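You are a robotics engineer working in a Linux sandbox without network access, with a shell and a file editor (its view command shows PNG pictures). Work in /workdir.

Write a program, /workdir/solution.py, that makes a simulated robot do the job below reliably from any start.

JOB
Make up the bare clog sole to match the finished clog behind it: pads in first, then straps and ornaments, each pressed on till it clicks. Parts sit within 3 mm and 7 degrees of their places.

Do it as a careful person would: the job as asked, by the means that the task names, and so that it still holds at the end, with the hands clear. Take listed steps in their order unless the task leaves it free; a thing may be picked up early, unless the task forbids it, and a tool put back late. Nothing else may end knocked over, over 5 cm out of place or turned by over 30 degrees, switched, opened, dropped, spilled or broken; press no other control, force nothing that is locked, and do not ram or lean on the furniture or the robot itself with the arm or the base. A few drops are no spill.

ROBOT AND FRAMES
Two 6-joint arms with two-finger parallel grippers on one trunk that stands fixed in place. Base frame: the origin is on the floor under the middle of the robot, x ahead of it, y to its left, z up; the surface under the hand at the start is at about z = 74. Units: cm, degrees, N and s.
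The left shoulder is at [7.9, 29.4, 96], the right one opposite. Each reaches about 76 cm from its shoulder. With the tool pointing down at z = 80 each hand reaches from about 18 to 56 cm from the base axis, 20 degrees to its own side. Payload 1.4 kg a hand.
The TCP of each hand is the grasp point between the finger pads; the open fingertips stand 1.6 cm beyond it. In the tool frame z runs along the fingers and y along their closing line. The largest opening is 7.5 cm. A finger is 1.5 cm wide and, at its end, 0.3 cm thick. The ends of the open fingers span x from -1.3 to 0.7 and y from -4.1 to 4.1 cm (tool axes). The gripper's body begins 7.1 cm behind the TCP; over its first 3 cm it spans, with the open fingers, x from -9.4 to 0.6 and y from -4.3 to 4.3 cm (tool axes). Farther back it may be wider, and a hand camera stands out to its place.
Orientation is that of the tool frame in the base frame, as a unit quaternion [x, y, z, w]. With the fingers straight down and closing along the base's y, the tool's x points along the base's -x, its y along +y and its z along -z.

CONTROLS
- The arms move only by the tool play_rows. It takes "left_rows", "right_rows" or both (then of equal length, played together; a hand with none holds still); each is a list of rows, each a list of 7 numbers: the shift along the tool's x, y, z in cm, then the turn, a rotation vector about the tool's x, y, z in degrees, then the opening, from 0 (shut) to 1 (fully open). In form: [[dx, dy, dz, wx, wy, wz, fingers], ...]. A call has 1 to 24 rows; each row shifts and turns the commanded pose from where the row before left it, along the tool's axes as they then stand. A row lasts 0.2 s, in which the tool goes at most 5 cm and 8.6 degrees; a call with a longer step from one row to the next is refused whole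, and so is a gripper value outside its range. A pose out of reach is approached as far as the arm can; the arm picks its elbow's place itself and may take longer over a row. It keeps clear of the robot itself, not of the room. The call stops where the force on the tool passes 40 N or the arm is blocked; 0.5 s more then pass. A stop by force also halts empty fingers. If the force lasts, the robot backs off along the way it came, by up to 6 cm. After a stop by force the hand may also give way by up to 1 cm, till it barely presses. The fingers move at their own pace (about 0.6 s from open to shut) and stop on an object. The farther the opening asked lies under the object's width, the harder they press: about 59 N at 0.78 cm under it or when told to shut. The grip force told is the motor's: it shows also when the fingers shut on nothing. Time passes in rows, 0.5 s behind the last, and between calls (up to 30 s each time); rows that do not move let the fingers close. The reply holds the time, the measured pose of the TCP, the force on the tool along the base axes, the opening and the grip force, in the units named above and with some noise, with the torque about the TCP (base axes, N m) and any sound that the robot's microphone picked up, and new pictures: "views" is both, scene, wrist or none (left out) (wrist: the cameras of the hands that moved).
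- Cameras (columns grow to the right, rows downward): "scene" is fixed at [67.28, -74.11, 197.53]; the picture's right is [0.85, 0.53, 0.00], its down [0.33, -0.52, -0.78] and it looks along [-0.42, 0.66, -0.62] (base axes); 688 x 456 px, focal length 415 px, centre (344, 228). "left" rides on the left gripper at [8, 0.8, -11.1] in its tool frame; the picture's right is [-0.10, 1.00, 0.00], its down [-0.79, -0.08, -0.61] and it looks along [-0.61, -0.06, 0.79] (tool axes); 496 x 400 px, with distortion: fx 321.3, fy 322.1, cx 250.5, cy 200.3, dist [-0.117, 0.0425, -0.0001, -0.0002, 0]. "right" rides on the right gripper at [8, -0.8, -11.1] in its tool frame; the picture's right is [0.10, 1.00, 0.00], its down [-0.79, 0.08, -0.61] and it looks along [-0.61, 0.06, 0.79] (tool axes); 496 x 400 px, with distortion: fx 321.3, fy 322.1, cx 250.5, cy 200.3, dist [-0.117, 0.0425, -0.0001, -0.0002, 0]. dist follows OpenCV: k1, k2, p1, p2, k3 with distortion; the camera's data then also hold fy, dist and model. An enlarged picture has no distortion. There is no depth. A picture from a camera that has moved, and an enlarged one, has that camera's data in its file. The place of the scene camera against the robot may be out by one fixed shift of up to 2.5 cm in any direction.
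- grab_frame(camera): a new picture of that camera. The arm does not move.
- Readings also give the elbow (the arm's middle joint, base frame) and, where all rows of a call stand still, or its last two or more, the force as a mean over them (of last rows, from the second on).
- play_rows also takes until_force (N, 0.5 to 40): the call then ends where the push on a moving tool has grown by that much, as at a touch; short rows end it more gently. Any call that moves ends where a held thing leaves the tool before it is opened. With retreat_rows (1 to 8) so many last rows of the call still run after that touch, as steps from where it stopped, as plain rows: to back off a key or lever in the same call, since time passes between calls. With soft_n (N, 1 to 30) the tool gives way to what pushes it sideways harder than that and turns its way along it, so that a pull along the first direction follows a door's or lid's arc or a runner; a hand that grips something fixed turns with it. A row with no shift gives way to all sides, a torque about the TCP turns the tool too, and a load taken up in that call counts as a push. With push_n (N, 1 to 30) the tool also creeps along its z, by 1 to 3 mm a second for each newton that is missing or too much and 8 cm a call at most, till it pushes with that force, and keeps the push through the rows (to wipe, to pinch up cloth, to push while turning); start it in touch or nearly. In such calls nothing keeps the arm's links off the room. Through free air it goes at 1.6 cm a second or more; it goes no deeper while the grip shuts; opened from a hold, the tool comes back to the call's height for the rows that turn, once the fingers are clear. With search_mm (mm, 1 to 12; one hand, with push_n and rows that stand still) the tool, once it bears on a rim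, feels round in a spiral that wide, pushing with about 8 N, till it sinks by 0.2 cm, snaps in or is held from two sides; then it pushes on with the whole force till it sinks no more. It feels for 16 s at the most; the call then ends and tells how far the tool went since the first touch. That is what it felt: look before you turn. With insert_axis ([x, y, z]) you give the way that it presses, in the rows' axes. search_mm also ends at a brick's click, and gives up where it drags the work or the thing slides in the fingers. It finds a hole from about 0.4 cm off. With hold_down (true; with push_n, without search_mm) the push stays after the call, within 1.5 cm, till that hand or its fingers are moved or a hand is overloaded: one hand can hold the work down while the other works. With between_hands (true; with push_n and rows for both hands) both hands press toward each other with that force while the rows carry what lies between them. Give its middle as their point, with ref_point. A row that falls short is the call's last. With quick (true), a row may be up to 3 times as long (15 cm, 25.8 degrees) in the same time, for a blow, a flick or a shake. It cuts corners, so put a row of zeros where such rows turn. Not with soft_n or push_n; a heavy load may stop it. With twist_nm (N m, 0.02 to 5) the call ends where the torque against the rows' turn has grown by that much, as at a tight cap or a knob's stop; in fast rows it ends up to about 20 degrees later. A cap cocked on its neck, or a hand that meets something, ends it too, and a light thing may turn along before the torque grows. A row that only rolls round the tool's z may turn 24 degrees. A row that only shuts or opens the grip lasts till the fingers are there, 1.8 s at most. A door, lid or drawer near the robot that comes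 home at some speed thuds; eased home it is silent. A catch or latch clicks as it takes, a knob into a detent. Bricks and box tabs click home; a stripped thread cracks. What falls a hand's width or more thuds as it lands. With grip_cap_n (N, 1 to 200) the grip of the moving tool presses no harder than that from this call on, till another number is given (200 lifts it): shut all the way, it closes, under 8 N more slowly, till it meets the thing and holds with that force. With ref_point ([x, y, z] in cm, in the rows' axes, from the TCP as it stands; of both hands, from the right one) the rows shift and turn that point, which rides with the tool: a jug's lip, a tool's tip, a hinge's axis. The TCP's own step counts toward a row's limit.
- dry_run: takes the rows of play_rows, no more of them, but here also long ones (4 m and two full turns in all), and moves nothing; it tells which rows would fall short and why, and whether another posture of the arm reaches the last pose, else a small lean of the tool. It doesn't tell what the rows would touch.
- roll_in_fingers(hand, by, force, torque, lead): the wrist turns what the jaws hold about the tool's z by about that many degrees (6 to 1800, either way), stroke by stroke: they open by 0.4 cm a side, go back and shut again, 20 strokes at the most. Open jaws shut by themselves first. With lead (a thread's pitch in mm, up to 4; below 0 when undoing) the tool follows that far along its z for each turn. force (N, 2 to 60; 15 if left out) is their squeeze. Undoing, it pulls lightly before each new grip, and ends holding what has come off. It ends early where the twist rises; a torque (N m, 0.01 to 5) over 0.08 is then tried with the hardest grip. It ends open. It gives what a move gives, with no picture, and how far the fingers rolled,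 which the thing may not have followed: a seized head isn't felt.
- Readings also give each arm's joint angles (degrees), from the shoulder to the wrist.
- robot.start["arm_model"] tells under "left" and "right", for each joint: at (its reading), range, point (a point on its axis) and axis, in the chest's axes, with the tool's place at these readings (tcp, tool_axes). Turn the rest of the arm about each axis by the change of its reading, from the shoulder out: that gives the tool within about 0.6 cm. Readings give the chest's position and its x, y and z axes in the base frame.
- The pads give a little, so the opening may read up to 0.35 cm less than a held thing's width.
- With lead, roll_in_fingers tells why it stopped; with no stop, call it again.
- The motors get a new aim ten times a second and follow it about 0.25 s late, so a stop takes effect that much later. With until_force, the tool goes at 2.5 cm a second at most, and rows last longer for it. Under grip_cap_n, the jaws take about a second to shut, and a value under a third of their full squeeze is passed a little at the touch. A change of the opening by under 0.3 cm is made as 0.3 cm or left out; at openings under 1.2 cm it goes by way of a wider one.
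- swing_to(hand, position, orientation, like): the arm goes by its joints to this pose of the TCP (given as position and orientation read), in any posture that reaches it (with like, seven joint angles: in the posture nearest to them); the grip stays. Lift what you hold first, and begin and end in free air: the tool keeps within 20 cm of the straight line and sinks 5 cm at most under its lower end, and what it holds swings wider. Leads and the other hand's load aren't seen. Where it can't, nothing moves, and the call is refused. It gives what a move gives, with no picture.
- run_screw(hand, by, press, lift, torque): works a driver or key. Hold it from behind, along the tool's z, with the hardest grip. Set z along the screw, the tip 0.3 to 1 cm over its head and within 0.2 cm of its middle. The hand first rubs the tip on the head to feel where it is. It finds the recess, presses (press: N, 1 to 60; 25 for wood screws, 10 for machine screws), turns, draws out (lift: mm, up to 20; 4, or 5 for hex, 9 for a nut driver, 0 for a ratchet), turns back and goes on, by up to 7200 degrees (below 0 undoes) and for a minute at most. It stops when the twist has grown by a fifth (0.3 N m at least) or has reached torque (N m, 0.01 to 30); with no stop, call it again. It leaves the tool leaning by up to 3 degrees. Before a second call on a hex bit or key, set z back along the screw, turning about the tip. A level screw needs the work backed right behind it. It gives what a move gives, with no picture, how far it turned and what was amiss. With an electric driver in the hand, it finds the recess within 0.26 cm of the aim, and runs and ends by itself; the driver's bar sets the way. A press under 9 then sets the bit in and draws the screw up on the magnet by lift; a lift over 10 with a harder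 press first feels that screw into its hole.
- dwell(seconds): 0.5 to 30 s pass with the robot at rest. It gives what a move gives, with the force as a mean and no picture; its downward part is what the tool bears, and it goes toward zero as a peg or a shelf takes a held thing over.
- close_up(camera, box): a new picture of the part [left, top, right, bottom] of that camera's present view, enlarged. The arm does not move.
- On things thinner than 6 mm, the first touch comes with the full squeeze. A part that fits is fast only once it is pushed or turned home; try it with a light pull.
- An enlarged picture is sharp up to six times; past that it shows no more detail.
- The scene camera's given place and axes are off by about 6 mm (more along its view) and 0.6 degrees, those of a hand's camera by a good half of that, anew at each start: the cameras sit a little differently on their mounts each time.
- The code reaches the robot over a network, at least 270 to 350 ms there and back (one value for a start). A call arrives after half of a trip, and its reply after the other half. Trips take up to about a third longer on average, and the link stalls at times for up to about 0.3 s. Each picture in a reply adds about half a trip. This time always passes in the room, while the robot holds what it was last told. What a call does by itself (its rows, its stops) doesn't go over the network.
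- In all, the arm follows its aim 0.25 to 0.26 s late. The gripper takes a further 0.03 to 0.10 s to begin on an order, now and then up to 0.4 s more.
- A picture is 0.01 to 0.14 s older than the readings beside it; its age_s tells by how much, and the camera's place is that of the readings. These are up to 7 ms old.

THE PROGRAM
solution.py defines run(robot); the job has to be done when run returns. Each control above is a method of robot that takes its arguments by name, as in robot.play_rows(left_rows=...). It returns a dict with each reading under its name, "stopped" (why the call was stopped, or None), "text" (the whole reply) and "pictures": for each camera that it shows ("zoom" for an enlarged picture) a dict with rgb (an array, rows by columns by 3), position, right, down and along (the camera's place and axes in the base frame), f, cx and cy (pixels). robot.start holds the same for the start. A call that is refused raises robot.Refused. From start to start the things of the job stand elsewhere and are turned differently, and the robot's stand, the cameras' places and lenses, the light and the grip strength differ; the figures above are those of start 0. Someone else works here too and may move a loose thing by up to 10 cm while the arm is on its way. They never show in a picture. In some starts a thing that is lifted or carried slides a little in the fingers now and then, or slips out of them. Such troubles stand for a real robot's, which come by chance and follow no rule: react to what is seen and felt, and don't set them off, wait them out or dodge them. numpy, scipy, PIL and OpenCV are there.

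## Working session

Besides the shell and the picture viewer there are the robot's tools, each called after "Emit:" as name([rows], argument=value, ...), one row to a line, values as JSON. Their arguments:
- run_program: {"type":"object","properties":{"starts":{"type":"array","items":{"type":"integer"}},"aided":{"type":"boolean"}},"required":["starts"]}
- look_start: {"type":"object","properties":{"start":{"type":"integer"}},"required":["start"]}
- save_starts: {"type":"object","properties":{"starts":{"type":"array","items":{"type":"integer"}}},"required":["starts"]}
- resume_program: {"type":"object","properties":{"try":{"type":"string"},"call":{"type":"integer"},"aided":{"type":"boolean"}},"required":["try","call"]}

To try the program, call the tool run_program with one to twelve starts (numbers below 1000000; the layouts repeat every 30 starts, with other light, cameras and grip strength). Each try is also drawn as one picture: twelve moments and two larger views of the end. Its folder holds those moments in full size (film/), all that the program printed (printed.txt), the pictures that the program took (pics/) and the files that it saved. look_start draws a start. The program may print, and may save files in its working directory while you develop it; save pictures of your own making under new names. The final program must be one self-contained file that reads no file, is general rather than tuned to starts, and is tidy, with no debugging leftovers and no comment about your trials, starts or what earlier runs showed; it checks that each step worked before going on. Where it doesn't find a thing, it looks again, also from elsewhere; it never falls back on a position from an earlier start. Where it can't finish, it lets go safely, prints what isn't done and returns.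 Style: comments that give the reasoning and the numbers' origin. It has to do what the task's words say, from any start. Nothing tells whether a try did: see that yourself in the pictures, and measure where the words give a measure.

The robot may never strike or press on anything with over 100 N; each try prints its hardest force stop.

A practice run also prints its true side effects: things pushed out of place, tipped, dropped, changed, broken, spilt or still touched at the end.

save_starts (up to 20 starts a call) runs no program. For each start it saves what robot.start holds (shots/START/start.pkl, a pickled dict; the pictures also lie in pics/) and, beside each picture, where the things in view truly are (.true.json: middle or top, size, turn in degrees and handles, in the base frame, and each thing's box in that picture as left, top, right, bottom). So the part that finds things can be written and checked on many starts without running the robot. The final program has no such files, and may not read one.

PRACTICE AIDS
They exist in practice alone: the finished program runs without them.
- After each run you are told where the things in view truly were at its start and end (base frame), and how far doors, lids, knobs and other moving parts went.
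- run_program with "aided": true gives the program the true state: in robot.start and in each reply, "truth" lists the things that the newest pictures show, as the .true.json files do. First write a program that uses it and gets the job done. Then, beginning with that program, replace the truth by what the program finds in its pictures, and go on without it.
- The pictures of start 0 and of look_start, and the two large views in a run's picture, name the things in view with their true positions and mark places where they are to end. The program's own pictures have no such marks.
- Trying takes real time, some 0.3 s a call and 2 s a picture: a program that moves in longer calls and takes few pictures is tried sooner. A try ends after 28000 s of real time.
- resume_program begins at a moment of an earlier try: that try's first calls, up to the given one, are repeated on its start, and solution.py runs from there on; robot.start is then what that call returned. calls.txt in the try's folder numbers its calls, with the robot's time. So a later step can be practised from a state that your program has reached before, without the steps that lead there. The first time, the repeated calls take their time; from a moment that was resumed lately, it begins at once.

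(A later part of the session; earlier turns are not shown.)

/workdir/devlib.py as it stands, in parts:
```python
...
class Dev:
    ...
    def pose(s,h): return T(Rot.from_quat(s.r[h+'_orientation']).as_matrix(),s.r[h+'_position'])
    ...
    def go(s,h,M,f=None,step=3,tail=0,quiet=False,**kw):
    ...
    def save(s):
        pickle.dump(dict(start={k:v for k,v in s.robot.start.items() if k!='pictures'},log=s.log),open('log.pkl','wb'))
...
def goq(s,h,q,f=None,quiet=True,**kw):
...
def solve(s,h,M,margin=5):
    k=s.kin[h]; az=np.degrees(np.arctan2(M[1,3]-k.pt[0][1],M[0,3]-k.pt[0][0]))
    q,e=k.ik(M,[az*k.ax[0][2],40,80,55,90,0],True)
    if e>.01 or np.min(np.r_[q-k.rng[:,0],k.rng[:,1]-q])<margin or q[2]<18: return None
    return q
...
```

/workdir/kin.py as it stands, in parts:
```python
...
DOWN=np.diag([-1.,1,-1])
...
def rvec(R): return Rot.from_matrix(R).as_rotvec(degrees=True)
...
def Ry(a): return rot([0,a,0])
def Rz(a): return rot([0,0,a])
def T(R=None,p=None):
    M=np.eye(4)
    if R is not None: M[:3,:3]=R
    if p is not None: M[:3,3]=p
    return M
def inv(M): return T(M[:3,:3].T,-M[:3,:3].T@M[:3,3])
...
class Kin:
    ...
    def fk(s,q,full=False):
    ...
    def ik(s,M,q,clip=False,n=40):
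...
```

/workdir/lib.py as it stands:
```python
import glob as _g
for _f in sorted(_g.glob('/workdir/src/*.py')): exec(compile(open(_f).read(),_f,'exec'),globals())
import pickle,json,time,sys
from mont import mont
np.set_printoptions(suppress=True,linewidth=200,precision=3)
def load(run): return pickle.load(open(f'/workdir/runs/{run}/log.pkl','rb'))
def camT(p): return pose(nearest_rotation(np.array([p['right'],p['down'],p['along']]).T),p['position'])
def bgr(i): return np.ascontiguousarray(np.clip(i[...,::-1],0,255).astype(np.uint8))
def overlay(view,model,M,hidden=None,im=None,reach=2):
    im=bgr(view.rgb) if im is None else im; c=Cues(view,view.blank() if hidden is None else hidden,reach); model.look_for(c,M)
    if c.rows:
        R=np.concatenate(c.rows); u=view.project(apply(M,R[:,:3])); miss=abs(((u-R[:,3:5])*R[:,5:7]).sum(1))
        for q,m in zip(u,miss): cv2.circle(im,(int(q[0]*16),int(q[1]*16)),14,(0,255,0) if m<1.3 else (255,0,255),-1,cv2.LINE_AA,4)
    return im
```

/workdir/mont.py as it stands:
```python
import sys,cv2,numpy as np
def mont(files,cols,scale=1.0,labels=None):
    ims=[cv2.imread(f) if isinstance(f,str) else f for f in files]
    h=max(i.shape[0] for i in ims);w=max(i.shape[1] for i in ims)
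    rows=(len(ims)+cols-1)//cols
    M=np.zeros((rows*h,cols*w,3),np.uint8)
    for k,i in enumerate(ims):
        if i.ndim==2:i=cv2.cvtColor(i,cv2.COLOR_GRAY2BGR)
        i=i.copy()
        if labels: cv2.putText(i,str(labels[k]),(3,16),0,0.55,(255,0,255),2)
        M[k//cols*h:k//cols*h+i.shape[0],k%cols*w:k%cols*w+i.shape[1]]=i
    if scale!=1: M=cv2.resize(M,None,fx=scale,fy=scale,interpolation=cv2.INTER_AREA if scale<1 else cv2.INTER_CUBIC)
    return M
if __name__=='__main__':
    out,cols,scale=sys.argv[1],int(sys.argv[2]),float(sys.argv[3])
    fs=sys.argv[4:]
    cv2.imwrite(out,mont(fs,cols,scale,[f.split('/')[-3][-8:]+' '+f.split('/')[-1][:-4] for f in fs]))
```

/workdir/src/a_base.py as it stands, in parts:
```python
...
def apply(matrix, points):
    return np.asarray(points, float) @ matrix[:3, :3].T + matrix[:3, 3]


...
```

View /workdir/start0/pics/000_scene.png

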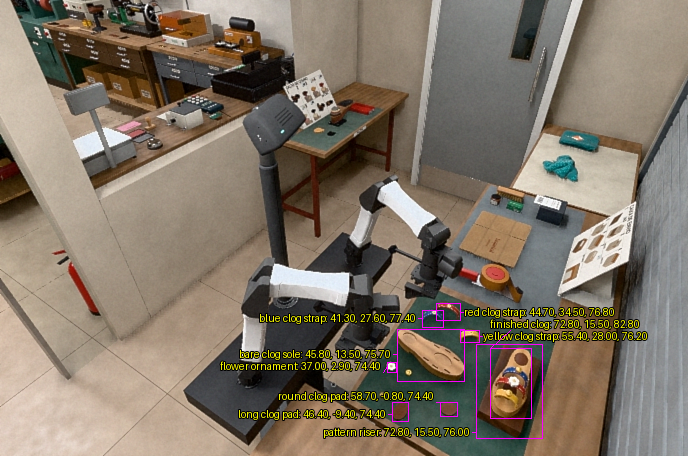

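View /workdir/start0/pics/000_left.png

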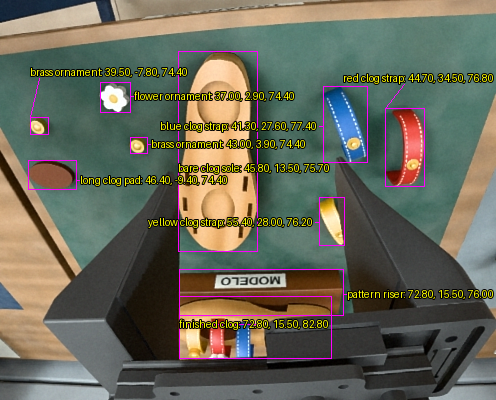

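```bash
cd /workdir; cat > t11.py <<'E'
from lib import *
from kin import Kin,J
for run in('008_start11','008_start12','008_start17','007_start2'):
    L=load(run); K={h:Kin(L['start'],h) for h in('left','right')}
    X=[];Y=[]
    for e in L['log']:
        if e['kind']=='go' and 'qc' in e:
            h=e['h']; r=e['r']; M,Jm,P,A=K[h].fk(e['qm'],True)
            F=np.array(r[h+'_wrist_force']); Tq=np.array(r[h+'_wrist_torque'])
            tau=(Jm[:3].T*180/np.pi/100)@F+Jm[3:].T@Tq
            d=e['qm']-e['qc']
            if abs(d).max()<2.5: X.append(d);Y.append(tau)
    X=np.array(X);Y=np.array(Y)
    print(run,len(X))
    for j in range(6):
        A=np.c_[X[:,j],np.ones(len(X))]; c=np.linalg.lstsq(A,Y[:,j],rcond=None)[0]
        print('  j',j,'k Nm/rad %.1f'%(c[0]*180/np.pi),'bias %.3f'%c[1],'res %.3f'%np.std(A@c-Y[:,j]),'sd tau %.3f'%Y[:,j].std(),'sd d %.2f'%X[:,j].std())
m=L['start']['arm_model']['left']
for k in m: print(k,m[k])
print(L['log'][3]['r']['text'])
p=[e for e in L['log'] if e['kind']=='pic'][0]['pic']; print({k:v for k,v in p.items() if k!='rgb'})
E
python3 t11.py
```

```text
008_start11 65
  j 0 k Nm/rad 30.0 bias -0.037 res 0.379 sd tau 0.403 sd d 0.26
  j 1 k Nm/rad -24.8 bias 0.060 res 0.563 sd tau 0.649 sd d 0.75
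  j 2 k Nm/rad 90.9 bias -0.146 res 1.069 sd tau 1.464 sd d 0.63
  j 3 k Nm/rad -66.7 bias 0.173 res 0.996 sd tau 1.131 sd d 0.46
  j 4 k Nm/rad -2.3 bias 0.008 res 0.105 sd tau 0.107 sd d 0.52
  j 5 k Nm/rad 8.6 bias -0.027 res 0.148 sd tau 0.162 sd d 0.45
008_start12 64
  j 0 k Nm/rad 38.9 bias -0.077 res 0.366 sd tau 0.409 sd d 0.27
  j 1 k Nm/rad -19.9 bias 0.312 res 0.626 sd tau 0.686 sd d 0.80
  j 2 k Nm/rad 74.4 bias 0.290 res 1.069 sd tau 1.377 sd d 0.67
  j 3 k Nm/rad -66.9 bias 0.449 res 0.994 sd tau 1.134 sd d 0.47
  j 4 k Nm/rad -3.0 bias 0.018 res 0.117 sd tau 0.119 sd d 0.45
  j 5 k Nm/rad 11.0 bias -0.041 res 0.129 sd tau 0.155 sd d 0.45
008_start17 65
  j 0 k Nm/rad 16.0 bias -0.054 res 0.352 sd tau 0.360 sd d 0.27
  j 1 k Nm/rad -8.1 bias 0.054 res 0.566 sd tau 0.578 sd d 0.82
  j 2 k Nm/rad 59.6 bias -0.054 res 1.037 sd tau 1.198 sd d 0.58
  j 3 k Nm/rad -34.8 bias 0.068 res 0.877 sd tau 0.909 sd d 0.39
  j 4 k Nm/rad -0.8 bias 0.015 res 0.115 sd tau 0.115 sd d 0.44
  j 5 k Nm/rad 8.3 bias -0.037 res 0.114 sd tau 0.129 sd d 0.41
007_start2 16
  j 0 k Nm/rad 43.1 bias -0.059 res 0.207 sd tau 0.272 sd d 0.23
  j 1 k Nm/rad -19.0 bias 0.043 res 0.506 sd tau 0.551 sd d 0.66
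  j 2 k Nm/rad 86.2 bias 0.147 res 1.042 sd tau 1.178 sd d 0.37
  j 3 k Nm/rad -68.7 bias 0.164 res 0.836 sd tau 0.911 sd d 0.30
  j 4 k Nm/rad 5.0 bias -0.027 res 0.085 sd tau 0.092 sd d 0.40
  j 5 k Nm/rad 1.6 bias 0.083 res 0.115 sd tau 0.116 sd d 0.44
at [15.64, 12.55, 0.0, 93.46, 73.89, 90.52, 15.47]
range [[-148.0, 173.0], [-88.0, 118.0], [0.0, 0.0], [2.0, 175.0], [-88.0, 88.0], [2.0, 178.0], [-118.0, 118.0]]
point [[6.0, 30.0, -4.09], [7.93, 29.46, 0.0], [7.93, 29.46, 0.0], [13.45, 27.91, 25.77], [37.72, 21.12, 24.78], [41.54, 20.05, 17.39], [37.75, 21.14, 13.85]]
axis [[0.0, 0.0, -1.0], [0.2697, 0.963, 0.0], [0.0, 0.0, 0.0], [0.2697, 0.963, 0.0], [0.2697, 0.963, 0.0], [0.963, -0.2697, 0.0018], [-0.0042, -0.0083, 1.0]]
slides [False, False, False, False, False, False, False]
tcp [33.4, 21.27, 0.73]
tool_axes [[-1.0, 0.003, -0.0042], [0.003, 1.0, 0.0083], [0.0042, 0.0083, -1.0]]
time_s: 6.2
left_position: [34.92, 36.49, 86.28]
left_orientation: [0.495, 0.869, -0.002, -0.004]
left_wrist_force: [-1.3, 0.3, -0.4]
left_wrist_torque: [-0.04, -0.02, 0.05]
left_grip_width: 7.5
left_finger_force: 0.1
left_joint angles: [-4.9, 15.1, 0.0, 115.0, 50.3, 90.1, -64.3]
left_elbow: [14.9, 30.8, 121.49]
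right_position: [26.56, -8.03, 102.66]
right_orientation: [0.0, 1.0, 0.005, 0.011]
right_wrist_force: [0.2, 0.3, 0.9]
right_wrist_torque: [0.01, 0.0, 0.01]
right_grip_width: 7.5
right_finger_force: 0.1
right_joint angles: [41.5, 13.1, 0.0, 79.1, 86.5, 90.3, 41.5]
right_elbow: [11.99, -24.69, 121.71]
left joints allow a turn about the tool's z of: [50.0, -190.0]
chest position: [-0.0, -0.02, 96.01]
chest axes: [[1.0, 0.0, 0.0], [0.0, 1.0, 0.0], [0.0, 0.0, 1.0]]
{'position': array([26.73, 36.62, 97.8 ]), 'right': array([0.09 , 0.996, 0.019]), 'down': array([ 0.778, -0.082,  0.623]), 'along': array([ 0.622, -0.042, -0.782]), 'f': 321.3, 'cx': 250.5, 'cy': 200.3, 'fy': 322.1, 'dist': array([-0.117,  0.043, -0.   , -0.   ,  0.   ]), 'model': 'radial', 'age_s': 0.047}
```

```bash
cd /workdir; cat > exp.py <<'E'
def run(robot):
    d=Dev(robot)
    h='right'
    for spot,yaw,tilt in(((30,-22),0,0),((50,-20),80,0),((55,-22),0,25)):
        R=Rz(yaw)@Ry(-tilt)@DOWN
        def at(z,dx=0,dy=0): return T(R,np.array([spot[0]+dx,spot[1]+dy,z]))
        d.goq(h,d.solve(h,at(86)),f=0)
        d.go(h,at(78),quiet=True)
        for z in np.arange(77,68,-.5):
            d.go(h,at(z),quiet=True,tail=2); d.log[-1]['tag']='down'
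            if d.r[h+'_wrist_force'][2]>24 or d.r['stopped']: break
        print(spot,z,d.r[h+'_position'],d.r[h+'_wrist_force'],d.r['stopped'])
        for dx,dy in((.5,0),(1,0),(0,0),(-.5,0),(-1,0),(0,0),(0,.5),(0,1),(0,0),(0,-.5),(0,-1),(0,0)):
            d.go(h,at(z,dx,dy),quiet=True,tail=2); d.log[-1]['tag']='side'
        d.go(h,at(78),quiet=True)
        for kw in(dict(push_n=15),dict(push_n=30)):
            d.r=robot.play_rows(right_rows=[[0,0,0,0,0,0,0]]*12,**kw); print(kw,d.r['text'].split('left_position')[0],[l for l in d.r['text'].split('\n') if l.startswith('right_pos') or l.startswith('right_wrist_f') or ':' not in l[:20]])
            d.r=robot.play_rows(right_rows=[[0,0,0,0,0,0,0]]*3); print('  after',d.r['right_position'],d.r['right_wrist_force'])
        d.r=robot.play_rows(right_rows=[[0,0,-1,0,0,0,0]]*3); print('  up3',d.r['right_position'],d.r['right_wrist_force'])
        d.r=robot.play_rows(right_rows=[[0,0,.2,0,0,0,0]]*24,until_force=5); print('  until',d.r['right_position'],d.r['right_wrist_force'],d.r['stopped'],d.r['time_s'])
        d.r=robot.play_rows(right_rows=[[0,0,-1,0,0,0,0]]*6); print('  up6',d.r['right_position'],d.r['right_wrist_force'])
        d.cmd[h]=d.pose(h)
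    d.save()
E
cat kin.py devlib.py exp.py > solution.py; python3 - <<'E'
import json
for s in (3,4):
    for t in json.load(open(f'/workdir/shots/{s}/pics/000_scene.true.json'))['things']: print(s,t['name'],t['centre'])
E
```

```text
3 bare clog sole [49.9, 17.8, 75.7]
3 round clog pad [56.8, -7.8, 74.4]
3 long clog pad [45.8, 0.1, 74.4]
3 yellow clog strap [54.4, 34.9, 76.2]
3 brass ornament [34.2, 9.1, 74.4]
3 red clog strap [52.9, 44.4, 76.8]
3 flower ornament [35.0, -0.1, 74.4]
3 blue clog strap [35.2, 25.7, 77.4]
3 brass ornament [47.9, -8.9, 74.4]
3 red tape gun [50.7, 59.2, 76.9]
3 knob rose [49.3, -37.0, 74.4]
3 small brown carton right bottom flap [39.1, 79.5, 74.4]
3 small brown carton back bottom flap [38.7, 83.0, 75.1]
4 bare clog sole [55.9, 17.5, 75.7]
4 round clog pad [57.9, -6.0, 74.4]
4 long clog pad [46.3, -1.5, 74.4]
4 yellow clog strap [56.1, 36.3, 76.2]
4 brass ornament [45.2, 9.5, 74.4]
4 red clog strap [48.4, 44.8, 76.8]
4 flower ornament [38.9, 3.0, 74.4]
4 blue clog strap [40.5, 36.7, 75.0]
4 brass ornament [43.0, -11.4, 74.4]
4 finished clog [72.8, 15.5, 82.8]
```

Emit:
run_program(starts=[4])

```text
start 4: the program ran to its end; ended at 177 s after 112 calls; force stops 0; side effects: none; picture: runs/010_start4/film.png
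truly, at the start (base frame, cm): bare clog sole middle [55.9, 17.5, 75.7], turned -85.0 degrees; round clog pad middle [57.9, -6.0, 74.4], turned -111.0 degrees; long clog pad middle [46.3, -1.5, 74.4], turned -55.0 degrees; yellow clog strap middle [56.1, 36.3, 76.2], turned -72.0 degrees; brass ornament middle [45.2, 9.5, 74.4], turned -122.0 degrees; red clog strap middle [48.4, 44.8, 76.8], turned -84.0 degrees; flower ornament middle [38.9, 3.0, 74.4], turned -125.0 degrees; blue clog strap middle [40.5, 36.7, 75.0], turned -135.0 degrees; brass ornament middle [43.0, -11.4, 74.4], turned -119.0 degrees; finished clog middle [72.8, 15.5, 82.8], turned -90.0 degrees
truly, at the end (base frame, cm): bare clog sole middle [55.9, 17.5, 75.7], turned -85.0 degrees; round clog pad middle [57.9, -6.0, 74.4], turned -111.0 degrees; long clog pad middle [46.3, -1.5, 74.4], turned -55.0 degrees; yellow clog strap middle [56.1, 36.3, 76.2], turned -72.0 degrees; brass ornament middle [45.2, 9.5, 74.4], turned -122.0 degrees; red clog strap middle [48.4, 44.8, 76.8], turned -84.0 degrees; flower ornament middle [38.9, 3.0, 74.4], turned -125.0 degrees; blue clog strap middle [40.5, 36.7, 75.0], turned -135.0 degrees; brass ornament middle [43.0, -11.4, 74.4], turned -119.0 degrees; snib slide middle [67.0, -38.7, 75.0], turned -90.0 degrees; thumb nut middle [72.8, -40.0, 74.6], turned -90.0 degrees; finished clog middle [72.8, 15.5, 82.8], turned -90.0 degrees; pattern riser middle [72.8, 15.5, 76.0], turned -90.0 degrees
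(30, -22) 72.5 [30.43, -21.96, 75.33] [-2.7, -1.8, 26.5] None
{'push_n': 15} time_s: 39.2
 ['right_position: [30.29, -21.94, 75.39]', 'right_wrist_force: [-1.6, -2.0, 15.9]', "right joints allow a turn about the tool's z of: [100.0, -140.0]"]
  after [30.29, -21.94, 75.39] [-1.8, -1.7, 16.2]
{'push_n': 30} time_s: 43.9
 ['right_position: [30.32, -21.93, 75.29]', 'right_wrist_force: [-1.3, -2.0, 30.6]', "right joints allow a turn about the tool's z of: [100.0, -140.0]"]
  after [30.32, -21.93, 75.29] [-1.8, -1.7, 30.7]
  up3 [30.32, -21.94, 75.5] [3.4, -0.1, 6.1]
  until [30.19, -21.96, 75.58] [-0.3, -0.5, 0.7] stopped in row 5 (right hand): the force on the tool changed by as much as was asked; the commanded pose now lies on the row's line, as far along as the tool got 48.5
  up6 [29.84, -22.15, 81.06] [-1.3, -0.1, -1.6]
(50, -20) 68.5 [50.88, -19.96, 75.22] [-8.5, -0.4, 22.3] None
{'push_n': 15} time_s: 102.7
 ['right_position: [50.88, -19.61, 75.48]', 'right_wrist_force: [-3.8, -0.6, 11.1]', "right joints allow a turn about the tool's z of: [190.0, -50.0]"]
  after [50.88, -19.61, 75.48] [-3.7, -0.4, 10.7]
{'push_n': 30} time_s: 107.4
 ['right_position: [50.94, -19.56, 75.14]', 'right_wrist_force: [-7.9, 0.8, 27.1]', "right joints allow a turn about the tool's z of: [190.0, -50.0]"]
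  after [50.94, -19.55, 75.14] [-8.2, -0.1, 27.2]
  up3 [50.93, -19.55, 75.36] [0.9, 2.5, 17.6]
  until [50.7, -19.64, 75.73] [0.3, 0.7, 0.2] stopped in row 3 (right hand): the force on the tool changed by as much as was asked; the commanded pose now lies on the row's line, as far along as the tool got 111.5
  up6 [50.55, -19.56, 80.22] [-0.6, -0.5, -1.8]
(55, -22) 68.5 [55.66, -21.53, 75.48] [-15.4, -2.8, 24.5] None
{'push_n': 15} time_s: 165.7
 ['right_position: [57.12, -21.59, 75.73]', 'right_wrist_force: [-9.3, -0.7, 9.9]', "right joints allow a turn about the tool's z of: [110.0, -130.0]"]
  after [57.12, -21.59, 75.73] [-8.9, -1.6, 9.3]
{'push_n': 30} time_s: 170.3
 ['right_position: [57.32, -21.59, 75.43]', 'right_wrist_force: [-15.9, -1.2, 25.3]', "right joints allow a turn about the tool's z of: [110.0, -130.0]"]
  after [57.32, -21.59, 75.43] [-15.6, -1.2, 24.8]
  up3 [57.21, -21.57, 75.69] [-2.3, 1.0, 16.3]
  until [56.85, -21.51, 75.9] [0.3, 1.6, 1.4] stopped in row 3 (right hand): the force on the tool changed by as much as was asked; the commanded pose now lies on the row's line, as far along as the tool got 174.4
  up6 [55.13, -21.62, 80.43] [5.1, 0.5, -0.9]
```

```bash
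cd /workdir; cat > t12.py <<'E'
from lib import *
from kin import Kin,J
L=load('010_start4'); K={h:Kin(L['start'],h) for h in('left','right')}
X=[];Y=[]
for e in L['log']:
    if e.get('tag') in('down','side'):
        h=e['h']; r=e['r']; M,Jm,P,A=K[h].fk(e['qm'],True)
        F=np.array(r[h+'_wrist_force']); Tq=np.array(r[h+'_wrist_torque'])
        tau=(Jm[:3].T*180/np.pi/100)@F+Jm[3:].T@Tq
        d=e['qm']-e['qc']; X.append(d);Y.append(tau)
        if e['tag']=='down' or len(X)<26: print(e['tag'],e['cmd'][:3,3].round(1),np.array(r[h+'_position']),F,Tq,'d',d.round(2),'tau',tau.round(2))
X=np.array(X);Y=np.array(Y)
for j in range(6):
    A=np.c_[X[:,j],np.ones(len(X))]; c=np.linalg.lstsq(A,Y[:,j],rcond=None)[0]
    print('  j',j,'k Nm/rad %.1f'%(c[0]*180/np.pi),'bias %.3f'%c[1],'res %.3f'%np.std(A@c-Y[:,j]),'sd tau %.3f'%Y[:,j].std(),'sd d %.2f'%X[:,j].std())
E
python3 t12.py
```

```text
down [ 30. -22.  77.] [ 30.3  -22.03  77.31] [1.5 0.2 1.5] [-0.06  0.04 -0.01] d [ 0.11 -0.47 -0.43  0.48  0.6   0.22] tau [-0.08 -0.58 -0.78 -0.24  0.07  0.02]
down [ 30.  -22.   76.5] [ 30.32 -22.01  76.72] [0.2 0.1 0.9] [-0.06  0.02  0.  ] d [ 0.05 -0.22 -0.52  0.39  0.46  0.17] tau [ 0.01 -0.22 -0.17  0.02  0.04  0.  ]
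down [ 30. -22.  76.] [ 30.34 -21.99  76.27] [0.4 0.  1.8] [-0.05  0.03 -0.01] d [ 0.08 -0.29 -0.6   0.54  0.46  0.19] tau [-0.04 -0.46 -0.34  0.02  0.04  0.01]
down [ 30.  -22.   75.5] [ 30.38 -21.99  75.79] [0.  1.4 0.8] [-0.11 -0.02 -0.02] d [ 0.06 -0.28 -0.69  0.63  0.46  0.17] tau [ 0.32 -0.26 -0.25 -0.05 -0.12  0.08]
down [ 30. -22.  75.] [ 30.41 -21.96  75.5 ] [-0.5 -0.5  5.6] [-0.04 -0.07  0.02] d [ 0.12 -0.73 -0.72  0.99  0.49  0.23] tau [-0.06 -1.26 -0.43  0.32  0.05 -0.04]
down [ 30.  -22.   74.5] [ 30.41 -21.97  75.46] [-1.8 -1.2  9.4] [-0.03 -0.12 -0.02] d [ 0.1  -1.62 -0.83  2.    0.49  0.21] tau [-0.17 -1.91 -0.28  0.77  0.07 -0.03]
down [ 30. -22.  74.] [ 30.43 -21.97  75.42] [-2.1 -0.8 13.3] [-0.07 -0.12 -0.05] d [ 0.07 -2.42 -1.1   3.17  0.46  0.18] tau [-0.08 -2.79 -0.63  0.99 -0.01  0.01]
down [ 30.  -22.   73.5] [ 30.43 -21.98  75.39] [-2.7 -1.8 17.2] [-0.07 -0.17  0.01] d [ 0.05 -3.37 -1.17  4.19  0.46  0.16] tau [-0.21 -3.58 -0.75  1.3   0.09 -0.09]
down [ 30. -22.  73.] [ 30.43 -21.97  75.36] [-2.5 -0.9 23.3] [-0.05 -0.2  -0.02] d [ 0.08 -4.05 -1.61  5.68  0.47  0.19] tau [-0.04 -5.15 -1.64  1.45 -0.12 -0.03]
down [ 30.  -22.   72.5] [ 30.43 -21.96  75.33] [-2.7 -1.8 26.5] [-0.05 -0.22 -0.05] d [ 0.12 -4.82 -1.92  7.01  0.52  0.24] tau [-0.27 -5.84 -1.8   1.69 -0.01 -0.04]
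side [ 30.5 -22.   72.5] [ 30.47 -22.04  75.34] [-2.1  0.1 25.7] [-0.06 -0.2  -0.04] d [ 0.02 -4.76 -1.62  7.5   0.17  0.13] tau [ 0.15 -5.86 -2.11  1.51 -0.29  0.04]
side [ 31.  -22.   72.5] [ 30.54 -22.05  75.34] [-3.2 -0.9 26.2] [-0.04 -0.18 -0.05] d [ 0.05 -4.42 -1.71  8.35 -0.13  0.16] tau [-0.02 -5.7  -1.49  1.98 -0.23  0.  ]
side [ 30.  -22.   72.5] [ 30.45 -21.95  75.33] [ 1.1 -0.7 25.8] [-0.08 -0.07  0.01] d [-0.22 -4.19 -2.81  8.02 -0.16 -0.33] tau [-0.25 -6.35 -3.25  0.95 -0.06 -0.04]
side [ 29.5 -22.   72.5] [ 30.35 -21.94  75.31] [ 1.6 -0.6 27. ] [-0.02 -0.07  0.  ] d [-0.44 -4.23 -3.03  7.56 -0.2  -0.55] tau [-0.28 -6.73 -3.67  0.79 -0.13 -0.02]
side [ 29.  -22.   72.5] [ 30.24 -21.92  75.29] [ 1.6 -2.5 26.6] [ 0.01 -0.09  0.01] d [-0.64 -4.29 -3.23  7.09 -0.24 -0.75] tau [-0.73 -6.53 -3.47  0.78  0.15 -0.11]
side [ 30.  -22.   72.5] [ 30.4  -21.92  75.33] [-3.4 -1.2 26.4] [-0.04 -0.19  0.  ] d [-0.16 -4.79 -1.92  7.01 -0.2  -0.27] tau [-0.02 -5.68 -1.53  1.84 -0.2  -0.05]
side [ 30.  -21.5  72.5] [ 30.41 -21.84  75.35] [-1.  -4.  25.3] [ 0.05 -0.18  0.  ] d [-0.78 -4.81 -1.86  7.18  0.1  -0.89] tau [-0.89 -5.76 -2.1   1.43  0.3  -0.18]
side [ 30.  -21.   72.5] [ 30.38 -21.74  75.35] [-0.7 -5.  25.8] [ 0.07 -0.16 -0.03] d [-0.94 -4.9  -1.67  7.26  1.11 -1.05] tau [-1.19 -5.86 -2.11  1.49  0.5  -0.21]
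side [ 30.  -22.   72.5] [ 30.44 -21.97  75.34] [-0.7  0.2 24.4] [-0.08 -0.06 -0.03] d [ 0.34 -4.58 -2.33  7.52  0.9   0.23] tau [ 0.08 -5.69 -2.47  1.21 -0.2   0.02]
side [ 30.  -22.5  72.5] [ 30.45 -22.06  75.33] [ 0.7  0.1 25.6] [-0.1  -0.07  0.01] d [ 0.53 -4.42 -2.57  7.54 -0.15  0.41] tau [-0.02 -6.25 -3.18  0.94 -0.18 -0.  ]
side [ 30.  -23.   72.5] [ 30.47 -22.2   75.32] [ 0.9  0.9 26.1] [-0.1  -0.05  0.03] d [ 0.41 -4.22 -2.81  7.59 -1.56  0.4 ] tau [ 0.18 -6.42 -3.37  0.89 -0.4   0.04]
side [ 30.  -22.   72.5] [ 30.42 -21.93  75.33] [-0.2 -3.8 27.1] [ 0.04 -0.2  -0.04] d [-0.55 -4.51 -2.29  7.42 -0.76 -0.32] tau [-0.95 -6.38 -2.67  1.3   0.24 -0.12]
down [ 50. -20.  77.] [ 50.8  -19.88  78.66] [ 1.2 -0.5  1.5] [ 0.01  0.   -0.01] d [-0.21 -1.25 -1.8   1.49 -0.14  0.01] tau [-0.36 -0.83 -0.66 -0.22  0.19 -0.05]
down [ 50.  -20.   76.5] [ 50.79 -19.85  78.08] [ 0.1 -0.2  1.4] [-0.01  0.04 -0.04] d [-0.16 -1.11 -1.85  1.52 -0.1   0.07] tau [-0.14 -0.58 -0.28  0.05  0.09  0.03]
down [ 50. -20.  76.] [ 50.94 -19.81  77.58] [ 0.1 -0.7  1.1] [ 0.04  0.04 -0.01] d [-0.2  -1.01 -2.08  1.43 -0.19  0.03] tau [-0.33 -0.44 -0.18  0.07  0.11  0.  ]
down [ 50.  -20.   75.5] [ 50.86 -19.82  77.08] [0.3 0.  1.7] [ 0.01  0.04 -0.02] d [-0.18 -1.26 -1.62  1.22 -0.19  0.05] tau [-0.05 -0.76 -0.43 -0.01  0.06  0.01]
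down [ 50. -20.  75.] [ 50.9 -19.8  76.6] [ 0.6 -0.2  1.3] [ 0.    0.03 -0.01] d [-0.17 -1.22 -1.75  1.31 -0.19  0.06] tau [-0.16 -0.64 -0.43 -0.08  0.1  -0.02]
down [ 50.  -20.   74.5] [ 50.81 -19.83  76.04] [-0.1 -0.1  1.6] [-0.02  0.03 -0.05] d [-0.16 -1.32 -1.4   1.17 -0.14  0.07] tau [-0.08 -0.64 -0.27  0.09  0.08  0.05]
down [ 50. -20.  74.] [ 50.83 -19.84  75.64] [-0.6 -0.4  2.1] [ 0.06  0.05 -0.06] d [-0.2  -1.29 -1.72  1.6  -0.2   0.03] tau [-0.18 -0.75 -0.18  0.23  0.04  0.08]
down [ 50.  -20.   73.5] [ 50.84 -19.89  75.59] [-1.8 -0.8  3.1] [0.01 0.02 0.01] d [-0.26 -1.84 -1.76  2.2  -0.21 -0.03] tau [-0.17 -0.94  0.03  0.53  0.14  0.06]
down [ 50. -20.  73.] [ 50.82 -19.82  75.59] [-3.5 -0.1  5.8] [0.02 0.05 0.01] d [-0.12 -2.38 -1.93  2.97 -0.05  0.02] tau [ 0.32 -1.81 -0.04  0.94  0.03  0.14]
down [ 50.  -20.   72.5] [ 50.82 -19.83  75.55] [-4.4 -0.7  7.2] [ 0.03  0.02 -0.02] d [-0.13 -2.96 -1.94  3.56 -0.05  0.01] tau [ 0.11 -2.24 -0.01  1.18  0.14  0.2 ]
down [ 50. -20.  72.] [ 50.83 -19.86  75.49] [-5.8 -1.8  9. ] [0.01 0.01 0.01] d [-0.12 -3.45 -2.05  4.22  0.1   0.02] tau [-0.21 -2.69  0.18  1.6   0.34  0.22]
down [ 50.  -20.   71.5] [ 50.83 -19.88  75.45] [-4.9 -1.2 11.3] [ 0.03  0.08 -0.03] d [-0.08 -4.   -2.09  4.88  0.24 -0.02] tau [-0.07 -3.85 -0.61  1.45  0.34  0.22]
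down [ 50. -20.  71.] [ 50.82 -19.88  75.41] [-6.2 -0.9 13.3] [0.01 0.04 0.04] d [ 0.04 -4.6  -1.99  5.36  0.61  0.26] tau [ 0.26 -4.51 -0.67  1.73  0.35  0.21]
down [ 50.  -20.   70.5] [ 50.84 -19.89  75.38] [-7.  -0.9 15.6] [0.16 0.08 0.  ] d [ 0.05 -4.98 -2.41  6.36  0.7   0.27] tau [ 0.3  -5.37 -0.9   1.95  0.25  0.28]
down [ 50. -20.  70.] [ 50.83 -19.95  75.34] [-8.4 -1.8 16.7] [ 0.19 -0.01  0.05] d [-0.   -5.55 -2.41  7.04  0.74  0.29] tau [ 0.09 -5.61 -0.67  2.27  0.37  0.29]
down [ 50.  -20.   69.5] [ 50.84 -19.94  75.31] [-7.2 -1.6 18.5] [0.2  0.04 0.04] d [ 0.09 -5.87 -2.89  8.12  0.98  0.38] tau [ 0.05 -6.6  -1.42  2.07  0.46  0.25]
down [ 50. -20.  69.] [ 50.87 -19.96  75.26] [-7.6 -0.6 19.8] [0.18 0.04 0.06] d [ 0.05 -6.47 -2.84  8.66  0.98  0.35] tau [ 0.55 -7.15 -1.66  2.12  0.35  0.25]
down [ 50.  -20.   68.5] [ 50.88 -19.96  75.22] [-8.5 -0.4 22.3] [0.26 0.06 0.02] d [ 0.12 -6.92 -3.04  9.49  1.17  0.41] tau [ 0.69 -8.08 -1.92  2.36  0.31  0.33]
down [ 55. -22.  77.] [ 55.6  -21.67  79.02] [0.7 0.8 1.3] [ 0.01  0.03 -0.01] d [-0.02 -2.42 -0.09  0.42 -0.86 -0.13] tau [ 0.33 -0.74 -0.64 -0.26 -0.12  0.05]
down [ 55.  -22.   76.5] [ 55.55 -21.71  78.4 ] [ 0.7 -0.8  1. ] [0.04 0.04 0.04] d [-0.07 -2.37  0.09  0.29 -0.9  -0.16] tau [-0.41 -0.55 -0.45 -0.17  0.09 -0.05]
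down [ 55. -22.  76.] [ 55.53 -21.68  77.85] [-0.9  0.5  1.5] [0.01 0.03 0.03] d [-0.01 -2.14 -0.31  0.82 -0.79 -0.  ] tau [ 0.35 -0.55 -0.11  0.11 -0.13  0.  ]
down [ 55.  -22.   75.5] [ 55.62 -21.65  77.52] [-1.1  0.1  1.3] [0.02 0.05 0.04] d [-0.01 -2.43 -0.11  0.55 -0.88 -0.11] tau [ 0.18 -0.39  0.06  0.21 -0.09 -0.02]
down [ 55. -22.  75.] [ 55.65 -21.63  77.08] [0.8 0.  1.2] [0.03 0.07 0.04] d [ 0.01 -2.48 -0.18  0.67 -0.87 -0.1 ] tau [-0.03 -0.67 -0.57 -0.2  -0.03 -0.02]
down [ 55.  -22.   74.5] [ 55.63 -21.61  76.47] [ 0.8 -0.8  1.3] [-0.03  0.03  0.01] d [ 0.03 -2.35 -0.17  0.64 -0.88 -0.07] tau [-0.45 -0.72 -0.57 -0.21  0.17 -0.06]
down [ 55. -22.  74.] [ 55.6  -21.59  75.97] [-0.3 -0.3  0.4] [0.01 0.04 0.01] d [ 0.1  -2.36 -0.19  0.81 -0.75 -0.03] tau [-0.11 -0.09  0.05  0.09  0.02 -0.02]
down [ 55.  -22.   73.5] [ 55.68 -21.65  75.91] [-0.8 -0.5  4.2] [-0.02  0.07  0.01] d [-0.03 -2.89 -0.29  1.31 -0.9  -0.12] tau [-0.17 -1.78 -0.79 -0.01  0.07 -0.03]
down [ 55. -22.  73.] [ 55.67 -21.62  75.88] [-2.4 -0.1  5.4] [-0.01  0.15  0.04] d [ 0.01 -3.54 -0.3   1.96 -0.88 -0.09] tau [ 0.19 -1.98 -0.49  0.34 -0.07 -0.04]
down [ 55.  -22.   72.5] [ 55.65 -21.58  75.82] [-4.1  0.1  6.8] [0.02 0.09 0.06] d [ 0.06 -4.17 -0.26  2.55 -0.86 -0.04] tau [ 0.45 -2.39 -0.33  0.56 -0.17 -0.03]
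down [ 55. -22.  72.] [ 55.68 -21.62  75.78] [-5.5 -0.1 10.4] [0.   0.09 0.03] d [ 0.01 -4.77 -0.32  3.21 -0.89 -0.09] tau [ 0.44 -3.84 -0.82  0.65 -0.14 -0.02]
down [ 55.  -22.   71.5] [ 55.68 -21.61  75.74] [-8.1 -1.  12.2] [0.01 0.05 0.05] d [ 0.02 -5.41 -0.29  3.83 -0.88 -0.08] tau [ 0.23 -4.2  -0.35  1.12 -0.07 -0.07]
down [ 55. -22.  71.] [ 55.65 -21.59  75.69] [-8.4 -1.6 15.1] [0.02 0.1  0.05] d [ 0.05 -6.12 -0.13  4.37 -0.87 -0.05] tau [-0.04 -5.47 -0.96  1.06  0.01 -0.09]
down [ 55.  -22.   70.5] [ 55.65 -21.51  75.65] [-10.4  -2.2  17.3] [-0.01  0.1   0.05] d [ 0.19 -6.75 -0.13  5.03 -0.69  0.05] tau [-0.16 -6.11 -0.8   1.41  0.09 -0.13]
down [ 55. -22.  70.] [ 55.63 -21.59  75.59] [-11.4  -1.3  20. ] [0.   0.12 0.01] d [ 0.09 -7.4  -0.07  5.73 -0.76 -0.03] tau [ 0.32 -7.21 -1.21  1.44 -0.07 -0.05]
down [ 55.  -22.   69.5] [ 55.64 -21.61  75.55] [-13.   -2.8  22.3] [0.05 0.17 0.04] d [ 0.06 -8.02 -0.13  6.52 -0.76  0.05] tau [-0.26 -7.9  -1.13  1.77  0.07 -0.11]
down [ 55. -22.  69.] [ 55.66 -21.55  75.52] [-14.1  -1.7  23.8] [-0.02  0.21 -0.01] d [ 0.11 -8.51 -0.49  7.62 -0.8   0.01] tau [ 0.34 -8.4  -1.16  1.96 -0.06 -0.05]
down [ 55.  -22.   68.5] [ 55.66 -21.53  75.48] [-15.4  -2.8  24.5] [0.02 0.2  0.04] d [ 0.17 -9.21 -0.36  8.2  -0.66  0.04] tau [-0.05 -8.45 -0.82  2.24  0.04 -0.13]
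  j 0 k Nm/rad 67.5 bias 0.040 res 0.299 sd tau 0.506 sd d 0.35
  j 1 k Nm/rad 70.8 bias 0.726 res 1.159 sd tau 3.469 sd d 2.64
  j 2 k Nm/rad 45.5 bias -0.219 res 0.907 sd tau 1.276 sd d 1.13
  j 3 k Nm/rad 10.2 bias 0.050 res 0.515 sd tau 0.810 sd d 3.51
  j 4 k Nm/rad 8.3 bias 0.086 res 0.164 sd tau 0.217 sd d 0.98
  j 5 k Nm/rad 10.3 bias 0.008 res 0.100 sd tau 0.124 sd d 0.41
```

```bash
cd /workdir
cat > exp.py <<'E'
def run(robot):
    d=Dev(robot); rng=np.random.default_rng(int(abs(robot.start['right_position'][0])*100))
    park={'left':T(DOWN,[26,42,98]),'right':T(DOWN,[26,-40,98])}
    d.goq('right',d.solve('right',park['right']))
    for h,s in(('left',1),('right',-1)):
        k=d.kin[h]; n=0
        while n<11:
            r=rng.uniform(22,64); az=rng.uniform(-35,10)*s; tilt=max(0,(r-48)*1.9)+rng.uniform(0,10)
            p=np.array([6+r*np.cos(np.radians(az)),30*s+r*np.sin(np.radians(az)),rng.uniform(92,95) if r>40 else rng.uniform(86,90)])
            q=d.solve(h,T(Rz(az)@Ry(-tilt)@Rz(rng.uniform(-95,95))@DOWN,p),10)
            if q is None or q[2]<30: continue
            n+=1; d.goq(h,q)
            sg=np.array([1,1,-1,1,1,1])*rng.choice([-1,1],6); sg[2]=-sg[1]
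            def slow(dq,rows,tag):
                q0=k.ik(d.cmd[h],d.q(h))[0]; Ms=[d.cmd[h]]+[k.fk(q0+dq*(i+1)/rows) for i in range(rows)]
                R=[[float(v) for v in [*x[:3,3],*rvec(x[:3,:3]),1]] for x in (inv(a)@b for a,b in zip(Ms,Ms[1:]))]
                d.r=robot.play_rows(**{h+'_rows':R}); d.cmd[h]=Ms[-1]
                d.log.append(dict(kind='go',h=h,tag=tag,qc=q0+dq,q0=q0,qm=k.ik(d.pose(h),d.q(h))[0],r=d.r))
            w=np.array([1,3,3,2,2,2.])
            slow(sg*w*1.3,5,'a'); slow(sg*.3,1,'a'); slow(sg*.1,1,'a'); slow(sg*0,3,'z')
            slow(-sg*w*1.9,7,'b'); slow(-sg*.1,1,'b'); slow(-sg*.1,1,'b'); slow(-sg*.6,2,'b')
        d.goq(h,d.solve(h,park[h]))
    d.save()
E
cat kin.py devlib.py exp.py > solution.py
```

```text
(no output)
```

Emit:
run_program(starts=[4,11])

```text
start 4: the program ran to its end; ended at 314 s after 201 calls; force stops 0; side effects: none; picture: runs/011_start4/film.png
truly, at the start (base frame, cm): bare clog sole middle [55.9, 17.5, 75.7], turned -85.0 degrees; round clog pad middle [57.9, -6.0, 74.4], turned -111.0 degrees; long clog pad middle [46.3, -1.5, 74.4], turned -55.0 degrees; yellow clog strap middle [56.1, 36.3, 76.2], turned -72.0 degrees; brass ornament middle [45.2, 9.5, 74.4], turned -122.0 degrees; red clog strap middle [48.4, 44.8, 76.8], turned -84.0 degrees; flower ornament middle [38.9, 3.0, 74.4], turned -125.0 degrees; blue clog strap middle [40.5, 36.7, 75.0], turned -135.0 degrees; brass ornament middle [43.0, -11.4, 74.4], turned -119.0 degrees; finished clog middle [72.8, 15.5, 82.8], turned -90.0 degrees
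truly, at the end (base frame, cm): bare clog sole middle [55.9, 17.5, 75.7], turned -85.0 degrees; round clog pad middle [57.9, -6.0, 74.4], turned -111.0 degrees; long clog pad middle [46.3, -1.5, 74.4], turned -55.0 degrees; yellow clog strap middle [56.1, 36.3, 76.2], turned -72.0 degrees; brass ornament middle [45.2, 9.5, 74.4], turned -122.0 degrees; red clog strap middle [48.4, 44.8, 76.8], turned -84.0 degrees; flower ornament middle [38.9, 3.0, 74.4], turned -125.0 degrees; blue clog strap middle [40.5, 36.7, 75.0], turned -135.0 degrees; brass ornament middle [43.0, -11.4, 74.4], turned -119.0 degrees; keyhole shield middle [48.8, -43.0, 74.4], turned -90.0 degrees; knob rose middle [49.3, -37.0, 74.4], turned -90.0 degrees; latch follower middle [49.3, -49.2, 75.1], turned -90.0 degrees; latch bolt middle [55.4, -44.3, 74.9], turned -90.0 degrees; red tape gun middle [50.7, 59.2, 76.9], turned 5.0 degrees; dead bolt middle [61.3, -45.8, 75.2], turned -90.0 degrees

start 11: the program ran to its end; ended at 300 s after 201 calls; force stops 0; side effects: none; picture: runs/011_start11/film.png
truly, at the start (base frame, cm): bare clog sole middle [42.7, 10.8, 75.7], turned -85.0 degrees; round clog pad middle [55.2, 2.6, 74.4], turned -104.0 degrees; long clog pad middle [42.4, -8.5, 74.4], turned -100.0 degrees; yellow clog strap middle [56.5, 22.7, 75.0], turned 85.0 degrees; brass ornament middle [27.8, 12.0, 74.4], turned -83.0 degrees; red clog strap middle [62.3, 35.1, 76.8], turned -60.0 degrees; flower ornament middle [31.5, -12.9, 74.4], turned 58.0 degrees; blue clog strap middle [40.4, 26.5, 77.4], turned -91.0 degrees; brass ornament middle [42.5, -16.9, 74.4], turned -87.0 degrees; red tape gun middle [45.7, 54.2, 76.9], turned 5.0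 degrees; small brown carton right bottom flap middle [34.1, 74.5, 74.4], turned to -0.0 degrees (shut 90.0, open 0.0); small brown carton back bottom flap middle [33.7, 78.0, 75.1], turned to 0.0 degrees (shut 90.0, open 0.0); small brown carton right wall middle [42.3, 74.5, 74.4], turned to 2.0 degrees (shut 90.0, open 0.0); small brown carton back wall middle [42.3, 78.0, 75.1], turned to 178.0 degrees (shut 90.0, open 0.0); small brown carton right top flap middle [50.6, 74.5, 74.4], turned to -0.0 degrees (shut 90.0, open 0.0)
truly, at the end (base frame, cm): bare clog sole middle [42.7, 10.8, 75.7], turned -85.0 degrees; round clog pad middle [55.2, 2.6, 74.4], turned -104.0 degrees; long clog pad middle [42.4, -8.5, 74.4], turned -100.0 degrees; yellow clog strap middle [56.5, 22.7, 75.0], turned 85.0 degrees; red clog strap middle [62.3, 35.1, 76.8], turned -60.0 degrees; flower ornament middle [31.5, -12.9, 74.4], turned 58.0 degrees; blue clog strap middle [40.4, 26.5, 77.4], turned -91.0 degrees; brass ornament middle [42.5, -16.9, 74.4], turned -87.0 degrees; knob rose middle [44.3, -42.0, 74.4], turned -90.0 degrees; keyhole shield middle [43.8, -48.0, 74.4], turned -90.0 degrees; latch follower middle [44.3, -54.2, 75.1], turned -90.0 degrees; red tape gun middle [45.7, 54.2, 76.9], turned 5.0 degrees; latch bolt middle [50.4, -49.3, 74.9], turned -90.0 degrees; dead bolt middle [56.3, -50.8, 75.2], turned -90.0 degrees; small brown carton right bottom flap middle [34.1, 74.5, 74.4], turned to -0.0 degrees (shut 90.0, open 0.0); snib slide middle [62.0, -43.7, 75.0], turned -90.0 degrees
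truly, parts that move: small brown carton right bottom flap turns from 90 (shut) to 0 (open) degrees: -0 at the start, -0 to -0 on the way, -0 at the end; small brown carton back bottom flap turns from 90 (shut) to 0 (open) degrees: 0 at the start, 0 to 0 on the way, 0 at the end; small brown carton right wall turns from 90 (shut) to 0 (open) degrees: 2 at the start, 2 to 2 on the way, 2 at the end; small brown carton back wall turns from 90 (shut) to 0 (open) degrees: 178 at the start, 178 to 178 on the way, 178 at the end; small brown carton right top flap turns from 90 (shut) to 0 (open) degrees: -0 at the start, -0 to -0 on the way, -0 at the end
```

```bash
cd /workdir; cat > t13.py <<'E'
from lib import *
from kin import Kin,J
def torques(k,q):
    M,Jm,P,A=k.fk(q,True); g=np.array([0,0,-9.81])
    ms=[(1.2,(P[1]+P[2])/2,2),(.4,P[2],2),(.85,(P[2]+P[3])/2,3),(.46,(P[3]+P[4])/2,4),(.35,(P[4]+P[5])/2,5),(.8,apply(M,[-4.3,0,-10]),6)]
    return np.array([sum(m*A[j]@np.cross((c-P[j])/100,g) for m,c,n in ms if n>j) for j in range(6)])
for run in('011_start4','011_start11'):
    L=load(run); K={h:Kin(L['start'],h) for h in('left','right')}
    E=[e for e in L['log'] if e.get('tag') in('a','b','z')]
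    for h in K:
        G=[e for e in E if e['h']==h]; rows=[]
        for i in range(0,len(G),8):
            g=G[i:i+8]; sg=np.sign(g[0]['qc']-g[0]['q0']); lag=np.array([e['qc']-e['qm'] for e in g])
            if i<16 and run.endswith('4') and h=='left': print(g[0]['qm'],sg); print((lag*sg).round(2))
            a=lag[2];b=lag[7]; rows.append(np.r_[(a-b)*sg/2,(a+b)/2,torques(K[h],g[0]['qm'])])
        rows=np.array(rows); print(run,h)
        for j in range(6):
            A=np.c_[abs(rows[:,12+j]),np.ones(len(rows))]; c=np.linalg.lstsq(A,rows[:,j],rcond=None)[0]
            B=np.c_[rows[:,12+j],np.ones(len(rows))]; cb=np.linalg.lstsq(B,rows[:,6+j],rcond=None)[0]
            print('  j',j,'half mean %.2f sd %.2f'%(rows[:,j].mean(),rows[:,j].std()),c,'res %.2f'%np.std(A@c-rows[:,j]),'| bias mean %.2f sd %.2f'%(rows[:,6+j].mean(),rows[:,6+j].std()),cb,'res %.2f'%np.std(B@cb-rows[:,6+j]),'tau %.1f..%.1f'%(rows[:,12+j].min(),rows[:,12+j].max()))
E
python3 t13.py
```

```text
[ 17.267  24.889  81.86   66.108  88.666 -81.023] [ 1. -1.  1.  1. -1.  1.]
[[ 0.44  0.7   0.32  0.52  0.23  0.72]
 [ 0.29  0.8   0.12  0.5   0.44  0.47]
 [ 0.26  0.86  0.14  0.44  0.44  0.12]
 [ 0.26  0.83  0.1   0.45  0.43  0.19]
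 [-0.09 -0.52 -0.34 -0.66 -0.55 -0.45]
 [-0.14 -0.34  0.03 -0.94 -0.66 -0.5 ]
 [-0.1  -0.5  -0.18 -0.29 -0.6  -0.03]
 [-0.06 -0.39  0.1  -0.84 -0.58 -0.41]]
[-4.209 45.554 50.768 72.955 91.395 57.391] [-1. -1.  1. -1.  1. -1.]
[[ 0.17  0.39 -0.52 -0.15  0.47  0.29]
 [ 0.33  0.53 -0.19  0.02  0.4   0.31]
 [ 0.25  0.77  0.05  0.17  0.43  0.23]
 [ 0.24  0.78  0.12  0.23  0.44  0.21]
 [-0.17 -0.54  0.03  0.3  -0.6  -0.12]
 [-0.22 -0.56  0.1   0.29 -0.71 -0.17]
 [-0.22 -0.35  0.41  0.43 -0.35 -0.24]
 [-0.29 -0.93 -0.72 -0.4  -0.45 -0.27]]
011_start4 left
  j 0 half mean 0.25 sd 0.07 [0.    0.252] res 0.07 | bias mean 0.06 sd 0.08 [0.    0.055] res 0.08 tau 0.0..0.0
  j 1 half mean 0.70 sd 0.17 [0.065 0.129] res 0.11 | bias mean 0.01 sd 0.11 [ 0.016 -0.134] res 0.10 tau 6.1..12.5
  j 2 half mean 0.47 sd 0.24 [-0.558  3.344] res 0.21 | bias mean -0.22 sd 0.20 [-0.214  0.886] res 0.19 tau 4.8..5.5
  j 3 half mean 0.41 sd 0.16 [-0.931  0.713] res 0.11 | bias mean -0.03 sd 0.15 [-0.197  0.029] res 0.15 tau 0.1..0.6
  j 4 half mean 0.44 sd 0.07 [-1.286  0.469] res 0.07 | bias mean 0.00 sd 0.08 [0.005 0.003] res 0.08 tau -0.0..0.0
  j 5 half mean 0.39 sd 0.10 [-68.138   0.431] res 0.10 | bias mean 0.04 sd 0.11 [-34.329   0.041] res 0.10 tau -0.0..0.0
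011_start4 right
  j 0 half mean 0.32 sd 0.07 [0.   0.32] res 0.07 | bias mean -0.09 sd 0.08 [ 0.    -0.086] res 0.08 tau 0.0..0.0
  j 1 half mean 0.65 sd 0.17 [0.045 0.255] res 0.14 | bias mean -0.31 sd 0.15 [-0.041  0.057] res 0.13 tau 5.5..11.9
  j 2 half mean 0.34 sd 0.21 [-0.715  3.986] res 0.19 | bias mean 0.10 sd 0.23 [ 0.231 -1.08 ] res 0.23 tau 4.9..5.3
  j 3 half mean 0.33 sd 0.15 [0.835 0.095] res 0.14 | bias mean 0.01 sd 0.14 [0.012 0.004] res 0.14 tau 0.1..0.4
  j 4 half mean 0.46 sd 0.08 [4.597 0.379] res 0.07 | bias mean 0.04 sd 0.12 [-3.051  0.014] res 0.10 tau -0.0..0.0
  j 5 half mean 0.35 sd 0.10 [-90.826   0.386] res 0.10 | bias mean -0.04 sd 0.07 [120.021  -0.049] res 0.04 tau -0.0..0.0
011_start11 left
  j 0 half mean 0.27 sd 0.09 [0.    0.271] res 0.09 | bias mean -0.01 sd 0.10 [ 0.   -0.01] res 0.10 tau 0.0..0.0
  j 1 half mean 0.67 sd 0.17 [0.058 0.247] res 0.12 | bias mean 0.01 sd 0.13 [-0.006  0.053] res 0.13 tau 4.2..11.9
  j 2 half mean 0.50 sd 0.13 [-0.179  1.389] res 0.13 | bias mean -0.28 sd 0.19 [-0.353  1.488] res 0.17 tau 4.7..5.5
  j 3 half mean 0.43 sd 0.11 [0.073 0.405] res 0.11 | bias mean 0.16 sd 0.18 [ 0.805 -0.067] res 0.16 tau 0.1..0.5
  j 4 half mean 0.53 sd 0.10 [1.412 0.502] res 0.10 | bias mean 0.01 sd 0.08 [0.221 0.008] res 0.08 tau -0.0..0.0
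  j 5 half mean 0.39 sd 0.12 [108.134   0.333] res 0.11 | bias mean -0.04 sd 0.11 [58.252 -0.044] res 0.11 tau -0.0..0.0
011_start11 right
  j 0 half mean 0.27 sd 0.08 [0.    0.275] res 0.08 | bias mean -0.06 sd 0.05 [ 0.    -0.057] res 0.05 tau 0.0..0.0
  j 1 half mean 0.70 sd 0.16 [0.028 0.425] res 0.14 | bias mean 0.02 sd 0.17 [0.    0.014] res 0.17 tau 5.3..14.2
  j 2 half mean 0.33 sd 0.35 [-0.666  3.814] res 0.20 | bias mean -0.35 sd 0.34 [-0.61   2.844] res 0.21 tau 4.8..6.1
  j 3 half mean 0.32 sd 0.21 [0.141 0.256] res 0.21 | bias mean 0.14 sd 0.27 [ 0.702 -0.168] res 0.16 tau 0.1..1.2
  j 4 half mean 0.54 sd 0.10 [1.116 0.517] res 0.10 | bias mean -0.02 sd 0.11 [ 0.142 -0.016] res 0.11 tau -0.0..0.0
  j 5 half mean 0.45 sd 0.07 [13.582  0.434] res 0.06 | bias mean -0.06 sd 0.10 [-13.978  -0.058] res 0.10 tau -0.0..0.0
```

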